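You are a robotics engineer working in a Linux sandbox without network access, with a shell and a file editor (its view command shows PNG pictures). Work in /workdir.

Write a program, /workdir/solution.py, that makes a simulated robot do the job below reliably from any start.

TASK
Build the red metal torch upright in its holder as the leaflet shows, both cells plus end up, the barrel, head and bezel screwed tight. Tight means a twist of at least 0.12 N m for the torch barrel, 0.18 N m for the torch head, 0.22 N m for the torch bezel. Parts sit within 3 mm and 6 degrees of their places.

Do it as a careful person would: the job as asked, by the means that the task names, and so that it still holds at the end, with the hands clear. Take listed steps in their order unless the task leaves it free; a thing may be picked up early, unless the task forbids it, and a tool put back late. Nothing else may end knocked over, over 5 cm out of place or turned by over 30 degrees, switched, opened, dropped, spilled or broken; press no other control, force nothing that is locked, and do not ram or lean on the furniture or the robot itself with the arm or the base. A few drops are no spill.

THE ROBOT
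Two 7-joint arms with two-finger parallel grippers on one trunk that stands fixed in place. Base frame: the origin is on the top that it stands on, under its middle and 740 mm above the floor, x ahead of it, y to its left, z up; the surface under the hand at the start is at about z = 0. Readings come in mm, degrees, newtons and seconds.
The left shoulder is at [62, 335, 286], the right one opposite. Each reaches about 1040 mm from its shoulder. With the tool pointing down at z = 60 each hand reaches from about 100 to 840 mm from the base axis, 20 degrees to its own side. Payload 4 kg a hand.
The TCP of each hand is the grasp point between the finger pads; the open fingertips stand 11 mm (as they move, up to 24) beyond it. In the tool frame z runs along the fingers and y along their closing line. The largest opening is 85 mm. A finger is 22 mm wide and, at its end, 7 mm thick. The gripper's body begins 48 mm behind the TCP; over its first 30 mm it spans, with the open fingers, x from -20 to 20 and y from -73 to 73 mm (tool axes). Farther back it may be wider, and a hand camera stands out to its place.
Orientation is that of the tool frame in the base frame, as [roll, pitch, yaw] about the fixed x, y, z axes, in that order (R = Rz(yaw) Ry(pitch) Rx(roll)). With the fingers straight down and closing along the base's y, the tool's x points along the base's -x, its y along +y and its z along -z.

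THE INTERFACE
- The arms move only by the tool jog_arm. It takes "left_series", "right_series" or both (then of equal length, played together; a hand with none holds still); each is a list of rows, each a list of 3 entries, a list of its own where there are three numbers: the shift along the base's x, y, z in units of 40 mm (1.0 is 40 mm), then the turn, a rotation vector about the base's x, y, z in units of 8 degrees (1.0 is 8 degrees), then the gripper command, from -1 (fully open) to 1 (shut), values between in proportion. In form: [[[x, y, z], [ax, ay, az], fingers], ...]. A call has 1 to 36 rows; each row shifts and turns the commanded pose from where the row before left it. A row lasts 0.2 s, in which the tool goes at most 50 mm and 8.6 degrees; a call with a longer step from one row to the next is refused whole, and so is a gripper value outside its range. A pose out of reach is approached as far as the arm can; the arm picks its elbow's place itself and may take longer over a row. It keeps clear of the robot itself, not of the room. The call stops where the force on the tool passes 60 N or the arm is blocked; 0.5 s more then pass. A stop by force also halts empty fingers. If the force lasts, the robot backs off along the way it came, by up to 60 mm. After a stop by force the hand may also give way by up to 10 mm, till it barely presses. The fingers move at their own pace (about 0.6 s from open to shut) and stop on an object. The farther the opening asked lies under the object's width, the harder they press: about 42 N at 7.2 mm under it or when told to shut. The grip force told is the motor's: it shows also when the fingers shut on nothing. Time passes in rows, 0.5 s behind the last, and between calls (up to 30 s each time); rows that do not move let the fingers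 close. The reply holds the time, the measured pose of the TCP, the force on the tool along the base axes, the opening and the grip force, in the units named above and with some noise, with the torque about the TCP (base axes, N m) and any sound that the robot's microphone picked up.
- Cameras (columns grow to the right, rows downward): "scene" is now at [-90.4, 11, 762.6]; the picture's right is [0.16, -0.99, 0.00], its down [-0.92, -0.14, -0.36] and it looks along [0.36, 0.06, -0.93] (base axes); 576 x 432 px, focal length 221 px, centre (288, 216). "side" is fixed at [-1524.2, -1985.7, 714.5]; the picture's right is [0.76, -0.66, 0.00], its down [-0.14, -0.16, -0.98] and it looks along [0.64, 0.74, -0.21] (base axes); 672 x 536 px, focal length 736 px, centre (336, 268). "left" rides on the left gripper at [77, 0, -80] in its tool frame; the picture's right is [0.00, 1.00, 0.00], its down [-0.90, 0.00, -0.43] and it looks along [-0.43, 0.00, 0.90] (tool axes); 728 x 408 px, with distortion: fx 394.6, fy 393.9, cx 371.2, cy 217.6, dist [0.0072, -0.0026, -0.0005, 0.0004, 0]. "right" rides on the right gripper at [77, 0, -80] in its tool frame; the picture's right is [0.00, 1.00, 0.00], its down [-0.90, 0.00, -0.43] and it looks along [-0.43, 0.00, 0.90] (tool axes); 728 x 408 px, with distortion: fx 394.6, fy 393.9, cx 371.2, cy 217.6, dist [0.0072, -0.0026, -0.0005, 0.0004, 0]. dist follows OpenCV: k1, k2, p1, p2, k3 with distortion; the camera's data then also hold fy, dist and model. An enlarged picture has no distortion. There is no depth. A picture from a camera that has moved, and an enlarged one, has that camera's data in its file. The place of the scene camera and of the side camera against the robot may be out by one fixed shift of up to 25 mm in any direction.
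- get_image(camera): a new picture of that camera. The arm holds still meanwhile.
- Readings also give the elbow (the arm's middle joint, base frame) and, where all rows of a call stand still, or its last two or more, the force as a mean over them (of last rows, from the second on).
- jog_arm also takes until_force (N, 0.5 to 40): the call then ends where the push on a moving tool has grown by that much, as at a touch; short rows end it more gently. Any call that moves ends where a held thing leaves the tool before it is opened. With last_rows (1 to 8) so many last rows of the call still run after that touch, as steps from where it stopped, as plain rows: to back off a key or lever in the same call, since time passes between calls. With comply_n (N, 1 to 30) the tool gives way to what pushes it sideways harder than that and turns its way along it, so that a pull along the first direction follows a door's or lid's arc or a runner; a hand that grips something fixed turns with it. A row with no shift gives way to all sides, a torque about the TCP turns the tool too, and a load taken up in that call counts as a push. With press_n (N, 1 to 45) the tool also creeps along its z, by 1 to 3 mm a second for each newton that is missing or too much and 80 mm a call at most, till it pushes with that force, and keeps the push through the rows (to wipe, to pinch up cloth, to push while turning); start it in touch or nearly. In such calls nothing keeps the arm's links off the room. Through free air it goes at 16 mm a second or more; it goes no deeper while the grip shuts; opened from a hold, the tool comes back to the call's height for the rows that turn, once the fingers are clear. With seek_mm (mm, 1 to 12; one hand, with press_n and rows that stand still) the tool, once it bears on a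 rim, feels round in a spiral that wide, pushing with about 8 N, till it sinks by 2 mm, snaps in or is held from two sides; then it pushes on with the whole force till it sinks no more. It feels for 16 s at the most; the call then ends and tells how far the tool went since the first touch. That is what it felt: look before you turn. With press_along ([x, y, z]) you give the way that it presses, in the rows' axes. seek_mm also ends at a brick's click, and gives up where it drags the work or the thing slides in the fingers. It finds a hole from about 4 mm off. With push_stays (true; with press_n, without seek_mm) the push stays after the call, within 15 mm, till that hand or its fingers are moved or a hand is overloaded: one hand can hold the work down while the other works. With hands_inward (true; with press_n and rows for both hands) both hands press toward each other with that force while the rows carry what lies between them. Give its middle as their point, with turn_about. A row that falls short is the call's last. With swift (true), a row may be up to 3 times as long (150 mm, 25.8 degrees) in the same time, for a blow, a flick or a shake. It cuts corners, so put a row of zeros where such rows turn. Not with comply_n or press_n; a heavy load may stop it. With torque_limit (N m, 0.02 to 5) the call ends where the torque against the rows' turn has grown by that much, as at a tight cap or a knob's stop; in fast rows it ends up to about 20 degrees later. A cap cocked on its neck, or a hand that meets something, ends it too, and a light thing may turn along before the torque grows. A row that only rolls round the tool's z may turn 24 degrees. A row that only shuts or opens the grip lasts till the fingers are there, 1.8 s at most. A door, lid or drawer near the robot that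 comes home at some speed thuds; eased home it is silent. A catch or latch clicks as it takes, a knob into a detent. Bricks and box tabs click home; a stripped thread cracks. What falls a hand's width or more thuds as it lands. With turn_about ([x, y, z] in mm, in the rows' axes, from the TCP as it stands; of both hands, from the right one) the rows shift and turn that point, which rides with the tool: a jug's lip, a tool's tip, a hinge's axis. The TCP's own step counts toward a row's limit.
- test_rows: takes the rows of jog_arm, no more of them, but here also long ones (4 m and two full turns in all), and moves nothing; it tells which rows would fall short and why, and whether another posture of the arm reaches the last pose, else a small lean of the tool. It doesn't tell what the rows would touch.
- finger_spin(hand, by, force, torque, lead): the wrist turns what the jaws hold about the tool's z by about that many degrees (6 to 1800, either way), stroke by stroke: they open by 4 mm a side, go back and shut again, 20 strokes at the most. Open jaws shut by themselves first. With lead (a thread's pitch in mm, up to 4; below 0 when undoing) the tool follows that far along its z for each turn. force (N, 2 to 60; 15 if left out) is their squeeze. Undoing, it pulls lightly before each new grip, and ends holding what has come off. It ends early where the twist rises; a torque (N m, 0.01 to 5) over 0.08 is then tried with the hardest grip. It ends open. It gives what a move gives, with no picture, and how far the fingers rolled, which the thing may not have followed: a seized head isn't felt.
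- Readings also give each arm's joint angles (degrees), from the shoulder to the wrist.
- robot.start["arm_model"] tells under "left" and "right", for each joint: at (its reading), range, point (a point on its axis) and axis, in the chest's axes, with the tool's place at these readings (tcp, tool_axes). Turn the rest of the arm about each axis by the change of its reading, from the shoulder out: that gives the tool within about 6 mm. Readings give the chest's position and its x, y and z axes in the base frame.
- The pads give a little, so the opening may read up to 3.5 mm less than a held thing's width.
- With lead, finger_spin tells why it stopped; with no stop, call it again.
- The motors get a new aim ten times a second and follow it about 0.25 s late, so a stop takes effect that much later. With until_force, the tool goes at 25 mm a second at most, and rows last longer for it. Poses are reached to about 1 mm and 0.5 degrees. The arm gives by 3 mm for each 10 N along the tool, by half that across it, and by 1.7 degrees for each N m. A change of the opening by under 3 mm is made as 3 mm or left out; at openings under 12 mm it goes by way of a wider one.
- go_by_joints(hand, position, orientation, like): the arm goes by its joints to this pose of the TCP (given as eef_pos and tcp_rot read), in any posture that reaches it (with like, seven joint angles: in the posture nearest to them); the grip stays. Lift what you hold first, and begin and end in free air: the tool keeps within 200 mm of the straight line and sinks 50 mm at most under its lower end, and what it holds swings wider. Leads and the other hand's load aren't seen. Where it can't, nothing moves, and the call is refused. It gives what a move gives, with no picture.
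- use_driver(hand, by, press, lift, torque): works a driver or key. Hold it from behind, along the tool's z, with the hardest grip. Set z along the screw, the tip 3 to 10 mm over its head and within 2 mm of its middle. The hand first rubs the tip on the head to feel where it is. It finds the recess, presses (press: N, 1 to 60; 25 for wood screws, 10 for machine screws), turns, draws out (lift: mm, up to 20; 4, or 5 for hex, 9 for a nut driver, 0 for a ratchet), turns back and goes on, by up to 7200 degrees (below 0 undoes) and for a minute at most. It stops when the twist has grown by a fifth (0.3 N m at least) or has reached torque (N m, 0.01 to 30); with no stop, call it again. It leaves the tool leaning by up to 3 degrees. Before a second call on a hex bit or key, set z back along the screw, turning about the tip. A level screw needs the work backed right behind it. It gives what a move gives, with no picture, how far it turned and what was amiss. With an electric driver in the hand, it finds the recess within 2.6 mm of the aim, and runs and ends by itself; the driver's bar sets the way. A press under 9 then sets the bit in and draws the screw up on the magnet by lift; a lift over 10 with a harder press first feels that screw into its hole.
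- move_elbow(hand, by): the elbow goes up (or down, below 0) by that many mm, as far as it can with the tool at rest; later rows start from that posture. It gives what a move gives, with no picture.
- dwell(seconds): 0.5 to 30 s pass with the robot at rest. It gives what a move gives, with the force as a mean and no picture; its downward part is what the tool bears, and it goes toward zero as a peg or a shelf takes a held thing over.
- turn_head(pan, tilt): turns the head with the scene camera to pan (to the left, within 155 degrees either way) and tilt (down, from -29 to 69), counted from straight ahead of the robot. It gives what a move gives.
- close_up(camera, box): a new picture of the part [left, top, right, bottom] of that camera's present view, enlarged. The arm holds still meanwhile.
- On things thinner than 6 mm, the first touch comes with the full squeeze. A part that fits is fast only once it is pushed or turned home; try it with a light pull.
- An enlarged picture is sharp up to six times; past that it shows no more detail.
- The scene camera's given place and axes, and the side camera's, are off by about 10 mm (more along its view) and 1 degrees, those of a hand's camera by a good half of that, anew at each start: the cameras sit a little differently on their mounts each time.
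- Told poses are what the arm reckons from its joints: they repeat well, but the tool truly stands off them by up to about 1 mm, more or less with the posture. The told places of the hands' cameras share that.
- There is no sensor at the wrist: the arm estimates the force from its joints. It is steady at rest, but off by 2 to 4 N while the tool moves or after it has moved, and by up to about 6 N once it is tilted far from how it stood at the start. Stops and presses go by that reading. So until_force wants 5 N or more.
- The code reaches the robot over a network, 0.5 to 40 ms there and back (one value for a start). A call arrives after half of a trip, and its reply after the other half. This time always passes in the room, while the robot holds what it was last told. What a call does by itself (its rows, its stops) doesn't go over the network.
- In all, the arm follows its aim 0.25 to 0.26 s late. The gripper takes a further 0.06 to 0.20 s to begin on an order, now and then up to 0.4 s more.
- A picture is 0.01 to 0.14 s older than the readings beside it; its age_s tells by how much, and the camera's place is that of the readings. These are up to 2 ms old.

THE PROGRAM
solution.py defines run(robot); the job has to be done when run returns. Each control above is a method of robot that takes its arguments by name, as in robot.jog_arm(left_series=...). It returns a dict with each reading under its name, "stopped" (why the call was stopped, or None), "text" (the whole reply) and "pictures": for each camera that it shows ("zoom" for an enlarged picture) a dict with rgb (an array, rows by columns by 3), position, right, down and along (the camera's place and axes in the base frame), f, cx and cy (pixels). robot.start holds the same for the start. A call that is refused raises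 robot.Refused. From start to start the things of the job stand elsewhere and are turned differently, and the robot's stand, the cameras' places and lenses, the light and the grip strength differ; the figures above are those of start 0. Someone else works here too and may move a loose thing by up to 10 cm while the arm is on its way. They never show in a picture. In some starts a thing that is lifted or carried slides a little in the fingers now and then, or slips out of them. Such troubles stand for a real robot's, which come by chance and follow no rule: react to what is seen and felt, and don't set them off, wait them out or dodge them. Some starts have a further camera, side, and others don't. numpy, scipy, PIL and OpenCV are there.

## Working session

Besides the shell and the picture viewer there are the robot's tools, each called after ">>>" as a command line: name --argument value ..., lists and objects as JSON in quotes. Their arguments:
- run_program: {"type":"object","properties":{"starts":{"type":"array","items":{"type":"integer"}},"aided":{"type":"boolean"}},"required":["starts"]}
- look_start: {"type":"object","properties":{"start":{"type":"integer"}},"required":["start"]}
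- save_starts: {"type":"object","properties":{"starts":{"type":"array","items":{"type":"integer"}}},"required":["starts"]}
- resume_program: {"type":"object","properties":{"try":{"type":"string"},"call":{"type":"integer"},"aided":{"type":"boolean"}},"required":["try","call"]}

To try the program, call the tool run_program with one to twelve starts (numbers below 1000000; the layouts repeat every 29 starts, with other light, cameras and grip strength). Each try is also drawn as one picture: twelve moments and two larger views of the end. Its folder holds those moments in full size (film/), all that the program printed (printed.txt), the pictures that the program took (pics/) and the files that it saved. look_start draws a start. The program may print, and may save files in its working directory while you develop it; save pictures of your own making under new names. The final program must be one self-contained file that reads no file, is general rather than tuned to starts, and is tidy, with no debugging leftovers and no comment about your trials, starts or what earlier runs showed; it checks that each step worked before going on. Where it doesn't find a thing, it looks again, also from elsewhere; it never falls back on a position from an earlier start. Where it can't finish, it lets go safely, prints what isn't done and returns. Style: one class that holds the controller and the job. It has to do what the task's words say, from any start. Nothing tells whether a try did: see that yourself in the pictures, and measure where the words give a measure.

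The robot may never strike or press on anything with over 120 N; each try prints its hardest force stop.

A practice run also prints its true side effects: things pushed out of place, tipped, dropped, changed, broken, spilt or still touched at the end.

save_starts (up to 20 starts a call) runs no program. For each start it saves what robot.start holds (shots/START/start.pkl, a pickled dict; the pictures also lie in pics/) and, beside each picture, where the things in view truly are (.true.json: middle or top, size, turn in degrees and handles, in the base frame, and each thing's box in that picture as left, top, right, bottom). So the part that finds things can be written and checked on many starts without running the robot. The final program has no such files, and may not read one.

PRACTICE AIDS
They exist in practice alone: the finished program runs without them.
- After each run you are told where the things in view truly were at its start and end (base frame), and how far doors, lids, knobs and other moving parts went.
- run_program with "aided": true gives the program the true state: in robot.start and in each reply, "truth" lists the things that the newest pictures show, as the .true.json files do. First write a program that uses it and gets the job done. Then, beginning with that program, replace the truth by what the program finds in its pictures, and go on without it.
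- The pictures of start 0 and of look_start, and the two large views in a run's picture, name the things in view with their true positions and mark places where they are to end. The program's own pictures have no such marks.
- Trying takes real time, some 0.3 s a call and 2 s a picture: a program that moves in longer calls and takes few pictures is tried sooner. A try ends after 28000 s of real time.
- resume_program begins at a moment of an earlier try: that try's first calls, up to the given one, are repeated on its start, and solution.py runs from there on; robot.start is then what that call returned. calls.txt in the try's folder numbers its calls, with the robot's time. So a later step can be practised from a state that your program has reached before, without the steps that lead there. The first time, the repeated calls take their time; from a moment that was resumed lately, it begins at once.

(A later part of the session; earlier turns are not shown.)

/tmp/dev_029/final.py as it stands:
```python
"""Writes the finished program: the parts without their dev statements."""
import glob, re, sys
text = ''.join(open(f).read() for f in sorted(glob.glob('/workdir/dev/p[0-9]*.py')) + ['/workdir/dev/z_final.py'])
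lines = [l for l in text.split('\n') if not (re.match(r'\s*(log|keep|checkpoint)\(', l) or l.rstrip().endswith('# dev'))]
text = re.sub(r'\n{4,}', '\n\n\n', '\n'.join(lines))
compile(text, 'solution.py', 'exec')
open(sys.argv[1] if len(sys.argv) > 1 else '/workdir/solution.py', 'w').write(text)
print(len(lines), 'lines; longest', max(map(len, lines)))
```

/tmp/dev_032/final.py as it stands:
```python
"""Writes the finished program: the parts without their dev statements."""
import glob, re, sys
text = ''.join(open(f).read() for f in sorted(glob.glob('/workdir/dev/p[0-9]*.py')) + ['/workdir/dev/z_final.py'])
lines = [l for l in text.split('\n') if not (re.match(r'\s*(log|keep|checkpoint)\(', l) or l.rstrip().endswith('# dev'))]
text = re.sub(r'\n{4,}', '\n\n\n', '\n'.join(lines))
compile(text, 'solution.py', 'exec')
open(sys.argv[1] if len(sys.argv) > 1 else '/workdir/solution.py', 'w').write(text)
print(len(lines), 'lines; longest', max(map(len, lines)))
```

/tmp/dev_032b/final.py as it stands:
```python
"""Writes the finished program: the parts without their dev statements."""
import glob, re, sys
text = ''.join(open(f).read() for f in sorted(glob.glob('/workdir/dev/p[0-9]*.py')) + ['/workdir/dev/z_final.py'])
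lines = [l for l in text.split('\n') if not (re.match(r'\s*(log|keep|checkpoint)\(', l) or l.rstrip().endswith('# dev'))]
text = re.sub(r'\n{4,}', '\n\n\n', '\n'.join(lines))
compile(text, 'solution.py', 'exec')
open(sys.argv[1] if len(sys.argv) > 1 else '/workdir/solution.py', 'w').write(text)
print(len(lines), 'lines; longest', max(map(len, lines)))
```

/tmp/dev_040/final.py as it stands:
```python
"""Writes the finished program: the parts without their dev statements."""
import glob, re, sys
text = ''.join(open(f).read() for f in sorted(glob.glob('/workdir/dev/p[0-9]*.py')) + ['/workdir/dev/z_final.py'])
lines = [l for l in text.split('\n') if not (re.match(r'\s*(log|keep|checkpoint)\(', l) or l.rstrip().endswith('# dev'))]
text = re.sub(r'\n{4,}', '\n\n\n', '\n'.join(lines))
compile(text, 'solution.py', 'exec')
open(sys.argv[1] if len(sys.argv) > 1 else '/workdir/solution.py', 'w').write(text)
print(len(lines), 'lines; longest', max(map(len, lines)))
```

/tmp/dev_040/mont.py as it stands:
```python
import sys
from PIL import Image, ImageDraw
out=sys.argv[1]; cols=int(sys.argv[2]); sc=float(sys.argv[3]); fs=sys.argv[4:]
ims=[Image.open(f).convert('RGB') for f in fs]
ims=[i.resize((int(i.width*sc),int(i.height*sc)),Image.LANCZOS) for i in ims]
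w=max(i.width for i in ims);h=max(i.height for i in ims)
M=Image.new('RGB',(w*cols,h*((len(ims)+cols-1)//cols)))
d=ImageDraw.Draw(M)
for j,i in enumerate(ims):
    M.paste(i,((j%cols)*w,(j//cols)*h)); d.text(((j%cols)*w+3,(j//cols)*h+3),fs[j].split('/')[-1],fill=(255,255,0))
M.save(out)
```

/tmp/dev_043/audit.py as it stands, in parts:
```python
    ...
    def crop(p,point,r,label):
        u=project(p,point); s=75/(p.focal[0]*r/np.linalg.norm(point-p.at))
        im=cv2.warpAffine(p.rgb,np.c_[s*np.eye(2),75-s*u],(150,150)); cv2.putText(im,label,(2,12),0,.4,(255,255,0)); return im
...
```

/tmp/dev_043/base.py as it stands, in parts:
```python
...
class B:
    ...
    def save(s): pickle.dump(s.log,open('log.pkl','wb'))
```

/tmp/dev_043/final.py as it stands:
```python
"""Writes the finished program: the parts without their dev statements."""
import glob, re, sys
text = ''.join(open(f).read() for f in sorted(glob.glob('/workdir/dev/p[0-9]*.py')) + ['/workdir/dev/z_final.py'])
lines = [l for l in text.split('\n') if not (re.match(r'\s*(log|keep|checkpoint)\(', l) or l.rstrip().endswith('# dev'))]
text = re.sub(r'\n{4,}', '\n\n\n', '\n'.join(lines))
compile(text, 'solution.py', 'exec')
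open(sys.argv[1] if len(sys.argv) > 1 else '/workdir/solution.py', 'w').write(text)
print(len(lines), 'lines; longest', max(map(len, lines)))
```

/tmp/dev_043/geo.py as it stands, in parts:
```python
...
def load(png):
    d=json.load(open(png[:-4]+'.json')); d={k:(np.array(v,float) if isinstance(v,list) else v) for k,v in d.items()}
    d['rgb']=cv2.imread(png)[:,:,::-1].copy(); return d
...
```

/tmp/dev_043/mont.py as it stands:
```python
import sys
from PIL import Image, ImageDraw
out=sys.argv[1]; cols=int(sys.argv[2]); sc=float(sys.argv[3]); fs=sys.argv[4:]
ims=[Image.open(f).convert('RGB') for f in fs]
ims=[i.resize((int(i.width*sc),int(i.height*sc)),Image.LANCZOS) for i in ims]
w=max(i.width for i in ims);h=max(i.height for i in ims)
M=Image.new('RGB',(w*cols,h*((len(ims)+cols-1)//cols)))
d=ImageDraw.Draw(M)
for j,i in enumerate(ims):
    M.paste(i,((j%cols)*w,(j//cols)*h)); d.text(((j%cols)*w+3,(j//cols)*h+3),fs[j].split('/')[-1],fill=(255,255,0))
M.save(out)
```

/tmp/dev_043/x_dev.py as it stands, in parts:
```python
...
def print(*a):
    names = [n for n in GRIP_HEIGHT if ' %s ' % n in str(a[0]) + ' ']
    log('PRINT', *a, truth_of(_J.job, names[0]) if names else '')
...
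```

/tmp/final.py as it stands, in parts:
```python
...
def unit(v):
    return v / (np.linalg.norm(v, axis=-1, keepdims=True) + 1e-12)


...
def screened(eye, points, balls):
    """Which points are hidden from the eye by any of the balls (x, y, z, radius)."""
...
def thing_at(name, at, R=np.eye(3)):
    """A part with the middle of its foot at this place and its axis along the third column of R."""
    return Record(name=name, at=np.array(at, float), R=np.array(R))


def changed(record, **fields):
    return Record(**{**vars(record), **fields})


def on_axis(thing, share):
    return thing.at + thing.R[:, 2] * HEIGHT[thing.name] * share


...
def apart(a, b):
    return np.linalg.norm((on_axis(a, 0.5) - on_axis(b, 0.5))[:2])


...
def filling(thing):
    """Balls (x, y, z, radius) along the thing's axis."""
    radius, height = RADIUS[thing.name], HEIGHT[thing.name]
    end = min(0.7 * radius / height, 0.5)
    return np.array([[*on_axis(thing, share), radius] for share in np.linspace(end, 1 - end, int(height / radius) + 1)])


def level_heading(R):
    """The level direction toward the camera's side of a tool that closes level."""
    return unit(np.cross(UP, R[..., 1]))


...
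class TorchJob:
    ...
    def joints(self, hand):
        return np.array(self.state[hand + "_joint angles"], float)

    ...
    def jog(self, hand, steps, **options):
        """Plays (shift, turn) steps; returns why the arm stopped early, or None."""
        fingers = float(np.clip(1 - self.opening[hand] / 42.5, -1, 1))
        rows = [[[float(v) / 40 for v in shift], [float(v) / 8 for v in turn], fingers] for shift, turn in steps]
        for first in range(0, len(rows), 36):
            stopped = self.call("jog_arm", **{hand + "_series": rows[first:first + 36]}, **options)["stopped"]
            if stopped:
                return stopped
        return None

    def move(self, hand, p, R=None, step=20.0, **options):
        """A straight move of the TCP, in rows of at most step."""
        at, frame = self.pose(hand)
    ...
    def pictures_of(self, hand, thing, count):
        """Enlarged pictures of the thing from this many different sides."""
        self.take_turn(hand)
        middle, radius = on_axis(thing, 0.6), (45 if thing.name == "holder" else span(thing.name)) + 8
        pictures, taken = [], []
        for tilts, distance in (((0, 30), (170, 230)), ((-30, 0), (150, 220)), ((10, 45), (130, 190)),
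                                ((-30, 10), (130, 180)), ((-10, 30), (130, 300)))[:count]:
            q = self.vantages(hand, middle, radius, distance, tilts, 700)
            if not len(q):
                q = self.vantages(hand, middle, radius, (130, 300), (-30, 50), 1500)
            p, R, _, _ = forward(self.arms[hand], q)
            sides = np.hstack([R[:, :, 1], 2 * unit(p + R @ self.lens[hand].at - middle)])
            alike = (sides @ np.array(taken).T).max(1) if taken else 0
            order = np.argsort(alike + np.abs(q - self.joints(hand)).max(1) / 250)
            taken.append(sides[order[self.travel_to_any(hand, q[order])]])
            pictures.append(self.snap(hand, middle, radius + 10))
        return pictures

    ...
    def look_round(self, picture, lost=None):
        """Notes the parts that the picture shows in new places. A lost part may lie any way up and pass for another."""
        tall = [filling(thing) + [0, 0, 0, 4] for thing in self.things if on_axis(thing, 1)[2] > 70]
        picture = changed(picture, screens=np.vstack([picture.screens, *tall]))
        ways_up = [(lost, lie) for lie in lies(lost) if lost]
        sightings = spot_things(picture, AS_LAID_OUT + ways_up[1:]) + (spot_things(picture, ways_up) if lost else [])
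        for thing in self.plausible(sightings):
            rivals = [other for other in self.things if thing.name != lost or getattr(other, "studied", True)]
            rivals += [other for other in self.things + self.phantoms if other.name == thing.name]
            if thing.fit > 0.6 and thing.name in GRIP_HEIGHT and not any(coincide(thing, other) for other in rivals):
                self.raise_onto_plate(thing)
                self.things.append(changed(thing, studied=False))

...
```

View /workdir/runs/046_start198/film.png

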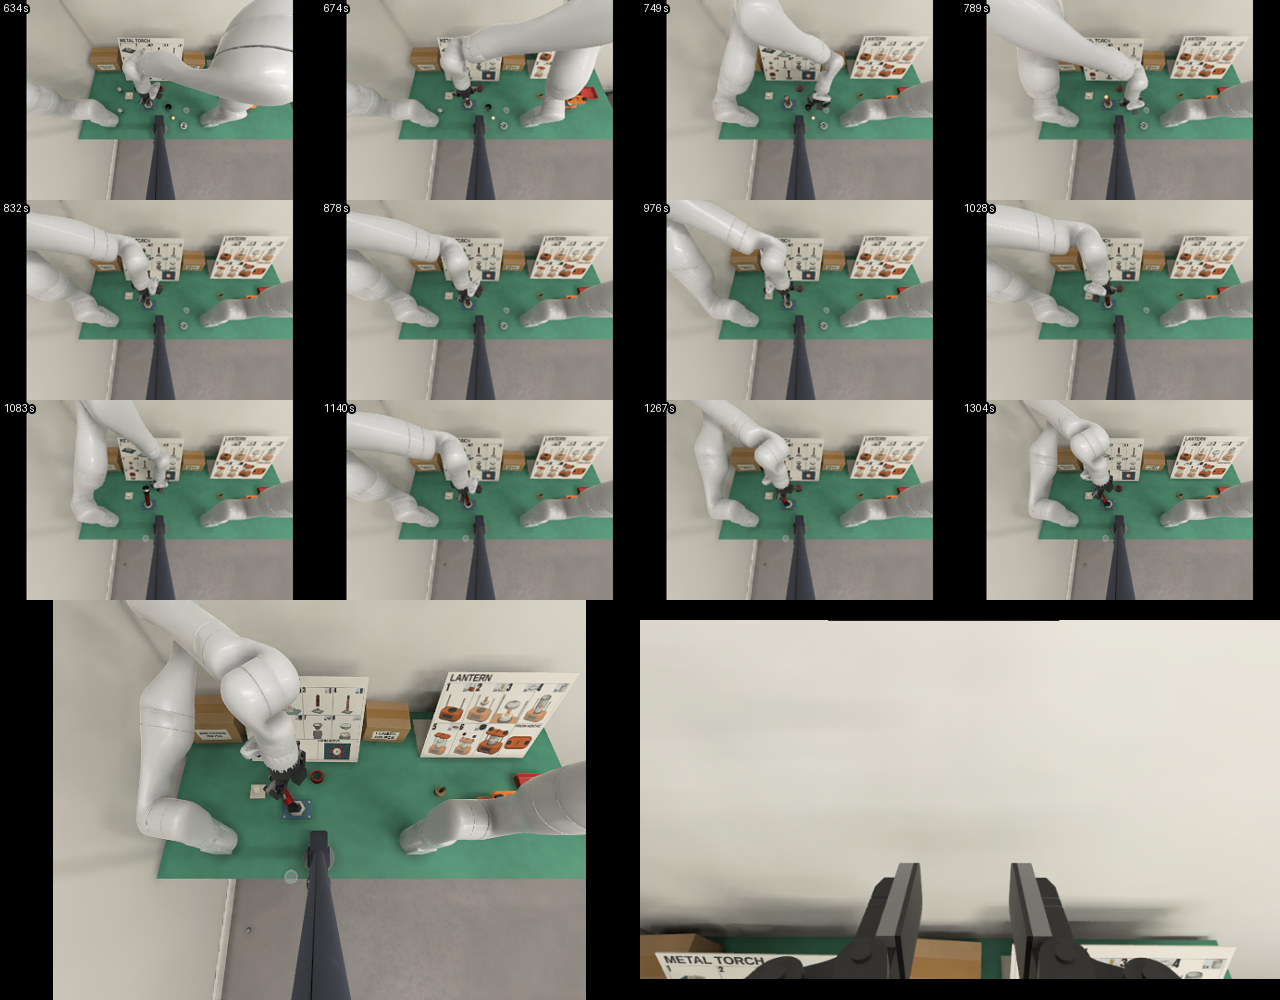

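```bash
cd /workdir; ls runs/043_start198/film; python3 - <<'E'
from PIL import Image, ImageDraw
import glob
fs=sorted(glob.glob('runs/046_start198/film/*.png'))[2:10]+sorted(glob.glob('runs/043_start198/film/*.png'))[-8:]
M=Image.new('RGB',(4*390,4*270)); d=ImageDraw.Draw(M)
for k,f in enumerate(fs):
    im=Image.open(f).convert('RGB'); w,h=im.size
    M.paste(im.crop((int(w*.27),int(h*.36),int(w*.72),int(h*.76))).resize((390,260),Image.LANCZOS),(k%4*390,k//4*270)); d.text((k%4*390+3,k//4*270+3),f[5:8]+' '+f.split('/')[-1],fill=(255,0,0))
M.save('/tmp/b.png')
E
```

```text
00_0s.png
01_45s.png
02_72s.png
03_130s.png
04_234s.png
05_336s.png
06_430s.png
07_594s.png
08_817s.png
09_1067s.png
10_1185s.png
11_1325s.png
```

View /tmp/b.png

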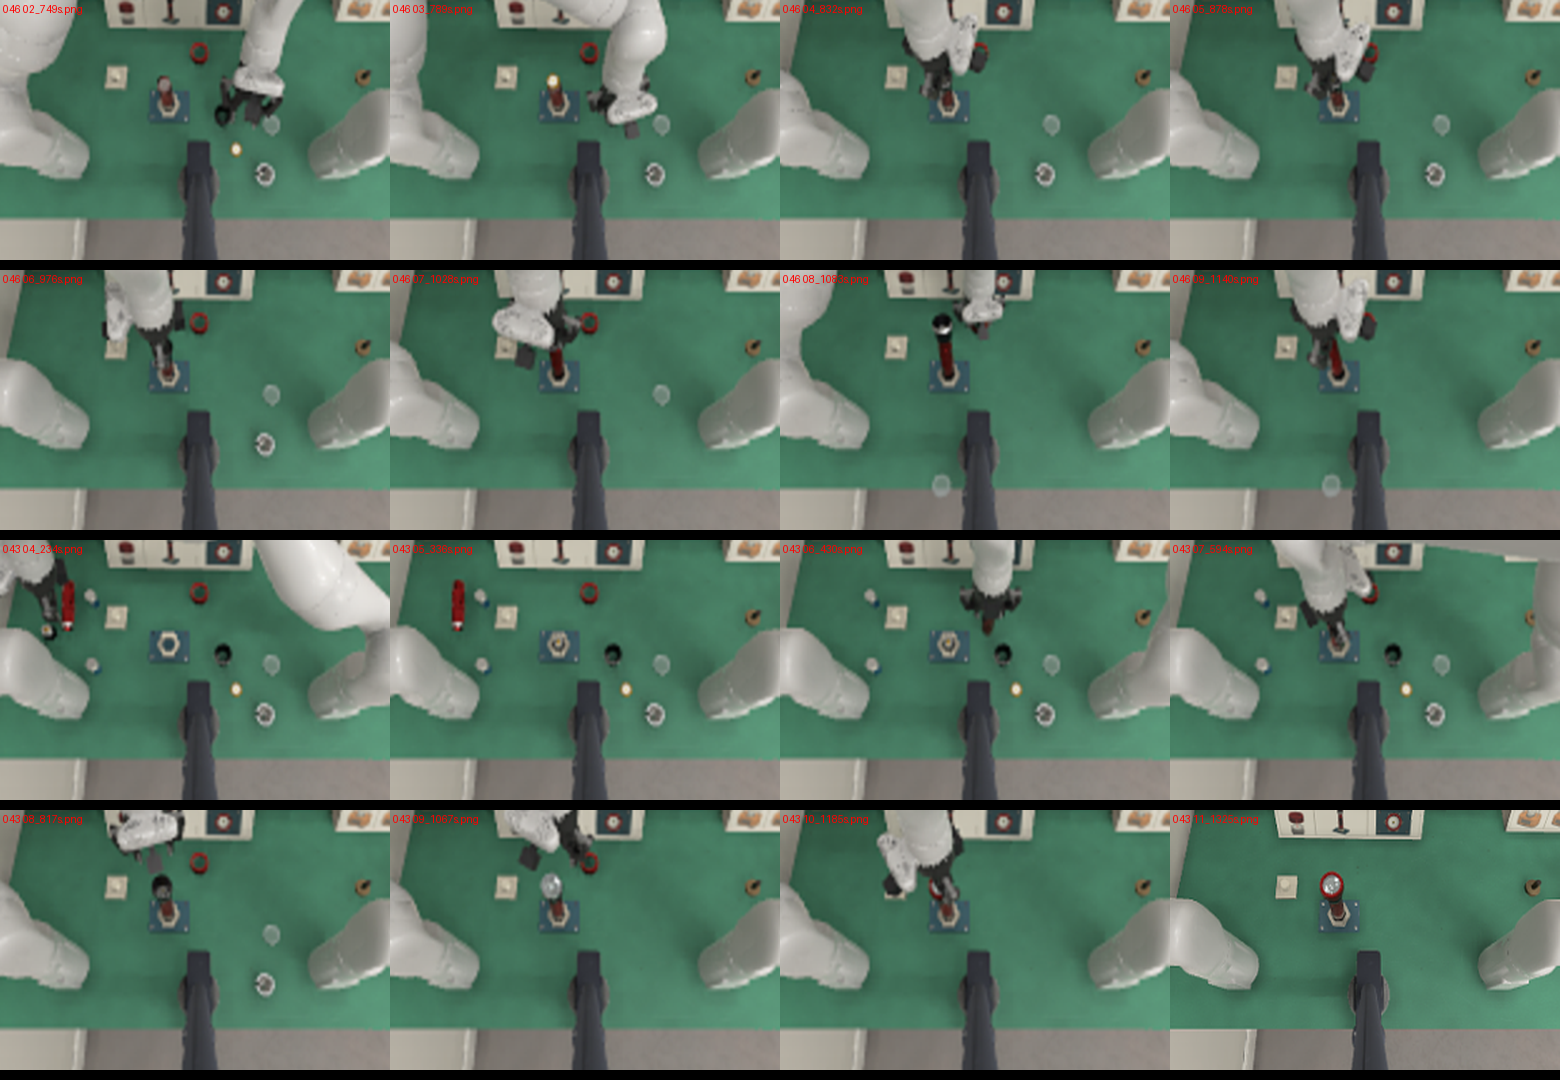

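```bash
cd /workdir; python3 - <<'E'
import numpy as np
def rd(f):
    L=[l.split() for l in open(f)]; return np.array([float(l[1]) for l in L]),[l[3] for l in L]
a,n=rd('runs/043_start198/calls.txt'); b,_=rd('runs/046_start198/calls.txt'); a=a[:len(b)]
da,db=np.diff(a,prepend=0),np.diff(b,prepend=0)
print([(k+1,n[k][:3],round(a[k]),round(da[k],1),round(db[k],1)) for k in range(len(b)) if abs(da[k]-db[k])>0.25][:70])
print([(k+1,n[k][:3],round(a[k])) for k in range(545,640,3)])
E
python3 - <<'E'
exec(open('/workdir/dev/lib.py').read())
for f in sorted(glob.glob('/workdir/runs/043_start198/pics/*zoom*.json'),key=lambda f:int(f.split('/')[-1].split('_')[0])):
    n=int(f.split('/')[-1].split('_')[0])
    if 500<n<710:
        d=json.load(open(f)); print(n,np.round(d['position']),np.round(d['along'],2),np.round(d['right'],2))
E
P=runs/043_start198/pics; python3 dev/mont.py /tmp/b.png 4 0.52 $P/{508,517,521,526,649,653,658,665,667,670,671,675,683,697,702,706}_zoom.png
```

```text
[(384, 'jog', 705, np.float64(0.9), np.float64(1.2)), (406, 'go_', 738, np.float64(2.9), np.float64(3.2)), (421, 'jog', 760, np.float64(1.1), np.float64(1.6)), (438, 'jog', 777, np.float64(1.9), np.float64(1.6)), (499, 'jog', 851, np.float64(4.6), np.float64(3.5)), (500, 'jog', 853, np.float64(1.9), np.float64(0.9)), (506, 'jog', 864, np.float64(4.3), np.float64(3.5)), (527, 'jog', 899, np.float64(3.5), np.float64(4.7)), (548, 'jog', 935, np.float64(4.1), np.float64(3.4)), (549, 'jog', 937, np.float64(1.9), np.float64(0.9)), (553, 'jog', 940, np.float64(0.7), np.float64(1.0)), (562, 'jog', 951, np.float64(1.1), np.float64(1.9)), (569, 'jog', 959, np.float64(2.3), np.float64(3.0)), (583, 'jog', 976, np.float64(1.9), np.float64(2.7)), (590, 'jog', 986, np.float64(2.7), np.float64(2.3)), (601, 'go_',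 1001, np.float64(3.6), np.float64(4.6)), (608, 'jog', 1007, np.float64(1.2), np.float64(1.5)), (632, 'jog', 1035, np.float64(1.9), np.float64(1.4)), (646, 'jog', 1049, np.float64(0.7), np.float64(1.0)), (663, 'jog', 1065, np.float64(1.4), np.float64(0.9)), (693, 'jog', 1096, np.float64(4.7), np.float64(4.3)), (695, 'jog', 1099, np.float64(1.8), np.float64(1.3)), (699, 'jog', 1104, np.float64(2.1), np.float64(1.6)), (715, 'jog', 1124, np.float64(4.2), np.float64(3.5)), (716, 'jog', 1125, np.float64(1.7), np.float64(1.1)), (722, 'jog', 1136, np.float64(3.9), np.float64(3.5)), (723, 'jog', 1137, np.float64(0.9), np.float64(1.3)), (729, 'jog', 1148, np.float64(4.2), np.float64(3.9)), (730, 'jog', 1150, np.float64(1.7), np.float64(1.3)), (735, 'jog', 1161, np.float64(4.2), np.float64(3.5)), (736, 'jog', 1163, np.float64(1.9), np.float64(1.3)), (741, 'jog', 1170, np.float64(1.4), np.float64(1.1)), (742, 'jog', 1173, np.float64(3.5), np.float64(3.9)), (743, 'jog', 1174, np.float64(0.9), np.float64(1.3)), (748, 'jog', 1181, np.float64(1.4), np.float64(1.1)), (755, 'jog', 1193, np.float64(1.4), np.float64(1.1)), (762, 'jog', 1205, np.float64(1.6), np.float64(1.3)), (769, 'jog', 1217, np.float64(1.8), np.float64(1.3)), (776, 'jog', 1226, np.float64(1.6), np.float64(1.1)), (777, 'jog', 1228, np.float64(1.8), np.float64(1.5)), (778, 'jog', 1229, np.float64(0.9), np.float64(1.3)), (783, 'jog', 1234, np.float64(1.7), np.float64(1.3)), (784, 'jog', 1237, np.float64(2.3), np.float64(1.5)), (785, 'jog', 1238, np.float64(0.9), np.float64(1.3)), (788, 'jog', 1241, np.float64(1.4), np.float64(1.1)), (789, 'jog', 1244, np.float64(2.4), np.float64(1.6)), (790, 'jog', 1245, np.float64(0.9), np.float64(1.3)), (795, 'jog', 1250, np.float64(1.6), np.float64(1.1)), (796, 'jog', 1251, np.float64(0.9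), np.float64(1.5)), (801, 'jog', 1256, np.float64(1.6), np.float64(1.1)), (802, 'jog', 1258, np.float64(1.9), np.float64(2.2)), (803, 'jog', 1258, np.float64(1.0), np.float64(1.3)), (808, 'jog', 1264, np.float64(1.6), np.float64(1.3)), (809, 'jog', 1265, np.float64(1.1), np.float64(1.5)), (810, 'jog', 1266, np.float64(0.9), np.float64(1.4)), (811, 'jog', 1267, np.float64(1.6), np.float64(1.3)), (815, 'jog', 1271, np.float64(1.6), np.float64(1.3)), (816, 'jog', 1274, np.float64(2.5), np.float64(1.9)), (823, 'jog', 1282, np.float64(2.6), np.float64(1.9)), (829, 'jog', 1289, np.float64(1.7), np.float64(1.3)), (830, 'jog', 1292, np.float64(3.0), np.float64(1.9)), (831, 'jog', 1293, np.float64(0.9), np.float64(1.3)), (837, 'jog', 1301, np.float64(2.4), np.float64(2.0)), (838, 'jog', 1302, np.float64(0.9), np.float64(1.3)), (843, 'jog', 1308, np.float64(1.7), np.float64(1.3)), (844, 'jog', 1311, np.float64(3.1), np.float64(1.9)), (845, 'jog', 1312, np.float64(0.9), np.float64(1.3))]
[(546, 'jog', 929), (549, 'jog', 937), (552, 'jog', 940), (555, 'jog', 944), (558, 'jog', 947), (561, 'jog', 950), (564, 'jog', 953), (567, 'jog', 955), (570, 'jog', 960), (573, 'jog', 963), (576, 'jog', 968), (579, 'jog', 972), (582, 'jog', 974), (585, 'jog', 979), (588, 'jog', 981), (591, 'jog', 987), (594, 'jog', 990), (597, 'jog', 995), (600, 'jog', 998), (603, 'jog', 1003), (606, 'clo', 1006), (609, 'jog', 1008), (612, 'jog', 1013), (615, 'jog', 1015), (618, 'jog', 1019), (621, 'go_', 1022), (624, 'jog', 1024), (627, 'clo', 1025), (630, 'jog', 1027), (633, 'jog', 1036), (636, 'jog', 1038), (639, 'get', 1041)]
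501 [ 74. -82. 184.] [ 0.41  0.11 -0.9 ] [-0.26  0.96  0.  ]
503 [150.  75. 304.] [ 0.42  0.11 -0.9 ] [-0.26  0.97  0.  ]
504 [150.  75. 304.] [ 0.42  0.11 -0.9 ] [-0.25  0.97  0.  ]
508 [102.  63. 290.] [ 0.42  0.11 -0.9 ] [-0.26  0.97  0.  ]
517 [150.  75. 304.] [ 0.41  0.11 -0.9 ] [-0.25  0.97  0.  ]
521 [150.  75. 306.] [ 0.42  0.11 -0.9 ] [-0.25  0.97  0.  ]
526 [102.  63. 290.] [ 0.42  0.11 -0.9 ] [-0.25  0.97  0.  ]
649 [149.  75. 306.] [ 0.42  0.11 -0.9 ] [-0.25  0.97  0.  ]
653 [ -16. -153.  195.] [ 0.41 -0.12 -0.9 ] [0.29 0.96 0.  ]
658 [ -53. -142.  180.] [ 0.41 -0.12 -0.9 ] [0.28 0.96 0.  ]
665 [ -53. -140.  120.] [ 0.41 -0.13 -0.9 ] [ 0.29  0.96 -0.01]
667 [ -52. -140.  182.] [ 0.41 -0.13 -0.9 ] [ 0.29  0.96 -0.  ]
670 [146.  89. 325.] [ 0.41 -0.11 -0.9 ] [0.26 0.96 0.  ]
671 [146.  89. 325.] [ 0.41 -0.11 -0.9 ] [0.26 0.96 0.  ]
675 [101. 102. 310.] [ 0.41 -0.11 -0.9 ] [0.26 0.96 0.  ]
683 [146.  89. 326.] [ 0.41 -0.11 -0.9 ] [0.26 0.97 0.  ]
686 [  93. -186.  181.] [ 0.42 -0.08 -0.9 ] [0.2  0.98 0.  ]
691 [  55. -178.  166.] [ 0.42 -0.08 -0.9 ] [0.2  0.98 0.01]
697 [  57. -178.  107.] [ 0.42 -0.08 -0.91] [ 0.2   0.98 -0.  ]
699 [  57. -178.  167.] [ 0.42 -0.08 -0.91] [ 0.2   0.98 -0.  ]
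701 [152.  96. 314.] [ 0.37 -0.21 -0.9 ] [0.5  0.86 0.  ]
702 [152.  96. 314.] [ 0.37 -0.21 -0.9 ] [0.5  0.86 0.  ]
706 [109. 121. 300.] [ 0.37 -0.22 -0.9 ] [0.5  0.86 0.  ]
```

View /tmp/b.png

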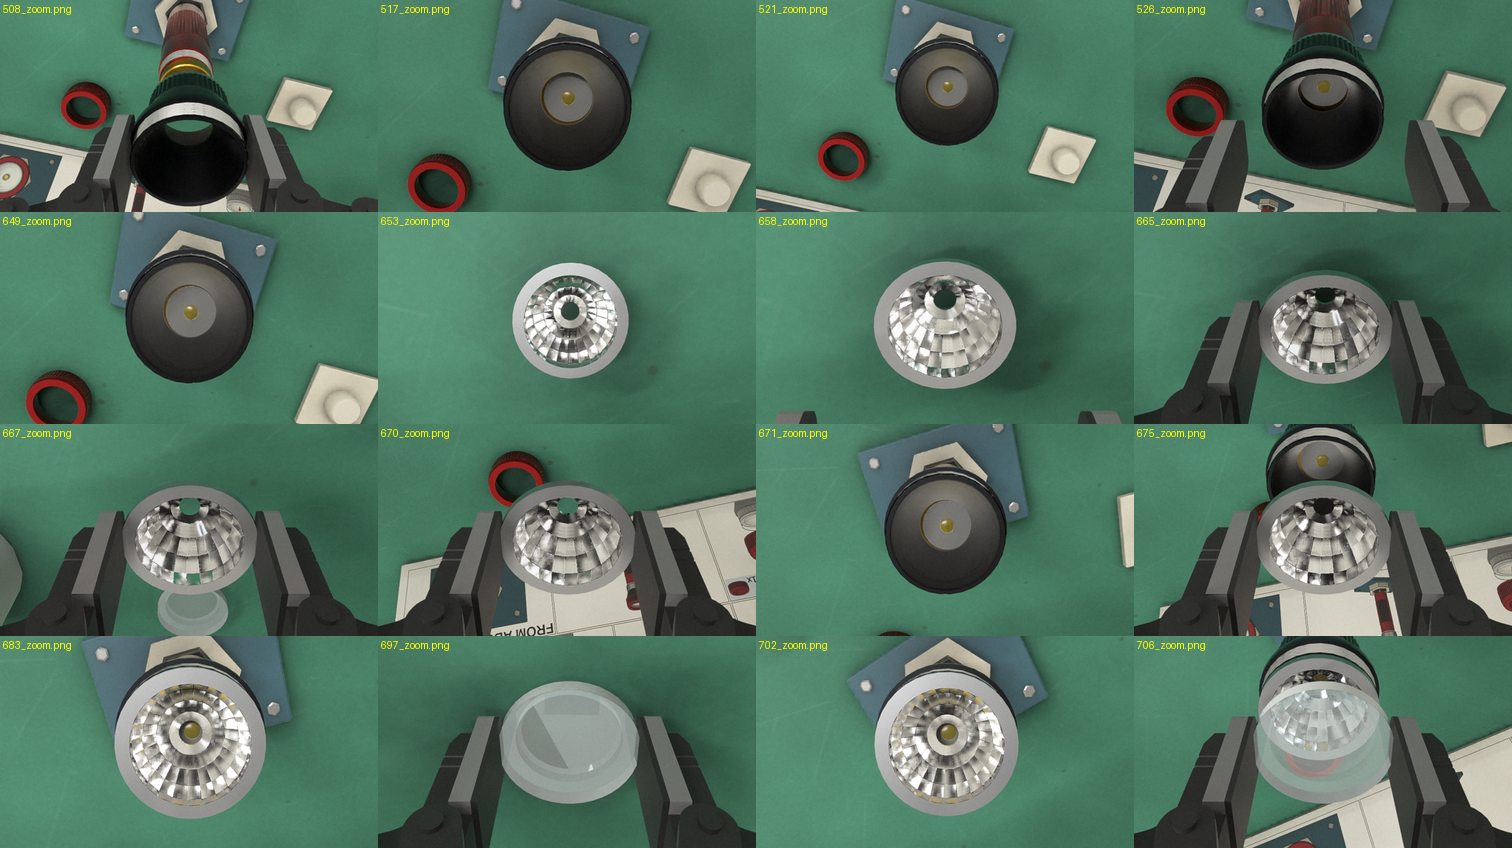

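```bash
cd /workdir; cp /tmp/final_043.py dev/verified_043.txt; grep -h "!!" runs/0[2-4]*/log.txt | sed 's/^\[[0-9 ]*\] //; s/[0-9.]\+/N/g' | sort | uniq -c | sort -rn | head -20 | cut -c1-260; echo; grep -B3 -A2 "!!.*\(60 N\|force on\|overload\|blocked\|too hard\)" runs/0[2-4]*/log.txt | cut -c1-260 | tail -70
```

```text
   5880 !! jog_arm ['stopped in row N (left hand): the torque grew by the amount asked; the commanded pose is now the measured one']
   2808 !! jog_arm ['stopped in row N (right hand): the torque grew by the amount asked; the commanded pose is now the measured one']
     24 !! jog_arm ['stopped in row N (right hand): the held thing left the tool; the commanded pose is now the measured one']
     24 !! jog_arm ['stopped in row N (left hand): the held thing left the tool; the commanded pose is now the measured one']
     14 !! go_by_joints ['stopped (left hand): the held thing left the tool; the commanded pose is now the measured one']
     13 !! jog_arm ['stopped in row N (right hand): it sank and bears again, or is held from two sides; the commanded pose is now the measured one']
      7 !! jog_arm ['heard: thud']
      6 !! go_by_joints ['stopped (right hand): the held thing left the tool; the commanded pose is now the measured one']
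      5 !! go_by_joints ['heard: thud', 'stopped (left hand): the held thing left the tool; the commanded pose is now the measured one']
      4 !! go_by_joints ['heard: thud', 'stopped (right hand): the held thing left the tool; the commanded pose is now the measured one']
      3 !! jog_arm ['stopped in row N (left hand): it sank and bears again, or is held from two sides; the commanded pose is now the measured one']
      1 !! jog_arm ['stopped in row N (right hand): the arm was blocked; the commanded pose is now the measured one']
      1 !! go_by_joints ['heard: thud']

runs/030_start100/log.txt-[84 233] gripped cap p [ 19.9 217.4  38.9] F [-1.6  1.4  1.4] T [-0.1  -0.38 -0.18] w 31.9 g 28.6
runs/030_start100/log.txt-[85 233]    in hand [ 0.2  -1.15  0.7 ] [ 0.02  0.38 -0.01] fit 0.88 31.90
runs/030_start100/log.txt-[87 235]    in hand [ 0.46  0.17 -0.1 ] [ 0.01 -0.04  0.01] fit 0.88 31.90
runs/030_start100/log.txt:[91 244] !! jog_arm ['stopped in row 5 (right hand): the arm was blocked; the commanded pose is now the measured one']
runs/030_start100/log.txt-[91 244] PRINT the right hand was stopped on its way 
runs/030_start100/log.txt-[91 244] checkpoint 91
```

```bash
cd /workdir; python3 - <<'E'
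import glob
def sub(old,new):
    hits=[f for f in glob.glob('dev/p[0-9]*.py') if old in open(f).read()]
    assert len(hits)==1,(old,hits); s=open(hits[0]).read(); assert s.count(old)==1
    open(hits[0],'w').write(s.replace(old,new))
sub('''def level_heading(R):''','''def tall_balls(things, margin):
    """Balls round those of the things that are tall enough to hide others."""
    tall = [filling(thing) + [0, 0, 0, margin] for thing in things if on_axis(thing, 1)[2] > 70]
    return np.vstack([np.zeros((0, 4)), *tall])


def level_heading(R):''')
sub('''        tall = [filling(thing) + [0, 0, 0, 4] for thing in self.things if on_axis(thing, 1)[2] > 70]
        picture = changed(picture, screens=np.vstack([picture.screens, *tall]))
''','''        picture = changed(picture, screens=np.vstack([picture.screens, tall_balls(self.things, 4)]))
''')
sub('''        pictures, taken = [], []
''','''        pictures, taken, tall = [], [], tall_balls([other for other in self.things if apart(other, thing) > 25], 10)
''')
sub('''            sides = np.hstack([R[:, :, 1], 2 * unit(p + R @ self.lens[hand].at - middle)])
''','''            eyes = p + R @ self.lens[hand].at
            sides = np.hstack([R[:, :, 1], 2 * unit(eyes - middle)])
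''')
sub('''            order = np.argsort(alike + np.abs(q - self.joints(hand)).max(1) / 250)
''','''            order = np.argsort(alike + 5 * screened(middle, eyes, tall) + np.abs(q - self.joints(hand)).max(1) / 250)
''')
sub('''            if stopped:
                return stopped
        return None
''','''            if stopped:
                if "asked" not in stopped:
                    print("the %s hand %s" % (hand, stopped))
                return stopped
        return None
''')
E
python3 dev/final.py; diff /tmp/final_043.py solution.py; python3 - <<'E'
import numpy as np, importlib.util
spec=importlib.util.spec_from_file_location('s','/workdir/solution.py'); s=importlib.util.module_from_spec(spec); spec.loader.exec_module(s)
barrel=s.thing_at('barrel',(175,-20,30)); m=np.array([57,30,13.])
T=s.tall_balls([barrel],10); print(T.shape, s.tall_balls([],10).shape)
import json
eyes=np.array([json.load(open('/workdir/runs/043_start193/pics/%d_zoom.json'%n))['position'] for n in (687,689,694,874,876,878)])
print(s.screened(m,eyes,T), s.screened(m,eyes,s.tall_balls([],10)), s.screened(m,np.zeros((0,3)),T), s.screened(m,np.zeros((0,3)),s.tall_balls([],10)))
E
cp solution.py dev/candidate_047.txt
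```

```text
2087 lines; longest 132
916a917,922
> def tall_balls(things, margin):
>     """Balls round those of the things that are tall enough to hide others."""
>     tall = [filling(thing) + [0, 0, 0, margin] for thing in things if on_axis(thing, 1)[2] > 70]
>     return np.vstack([np.zeros((0, 4)), *tall])
> 
> 
981a988,989
>                 if "asked" not in stopped:
>                     print("the %s hand %s" % (hand, stopped))
1345c1353
<         pictures, taken = [], []
---
>         pictures, taken, tall = [], [], tall_balls([other for other in self.things if apart(other, thing) > 25], 10)
1352c1360,1361
<             sides = np.hstack([R[:, :, 1], 2 * unit(p + R @ self.lens[hand].at - middle)])
---
>             eyes = p + R @ self.lens[hand].at
>             sides = np.hstack([R[:, :, 1], 2 * unit(eyes - middle)])
1354c1363
<             order = np.argsort(alike + np.abs(q - self.joints(hand)).max(1) / 250)
---
>             order = np.argsort(alike + 5 * screened(middle, eyes, tall) + np.abs(q - self.joints(hand)).max(1) / 250)
1434,1435c1443
<         tall = [filling(thing) + [0, 0, 0, 4] for thing in self.things if on_axis(thing, 1)[2] > 70]
<         picture = changed(picture, screens=np.vstack([picture.screens, *tall]))
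---
>         picture = changed(picture, screens=np.vstack([picture.screens, tall_balls(self.things, 4)]))
(8, 4) (0, 4)
[False False  True False False False] [False False False False False False] [] []
```

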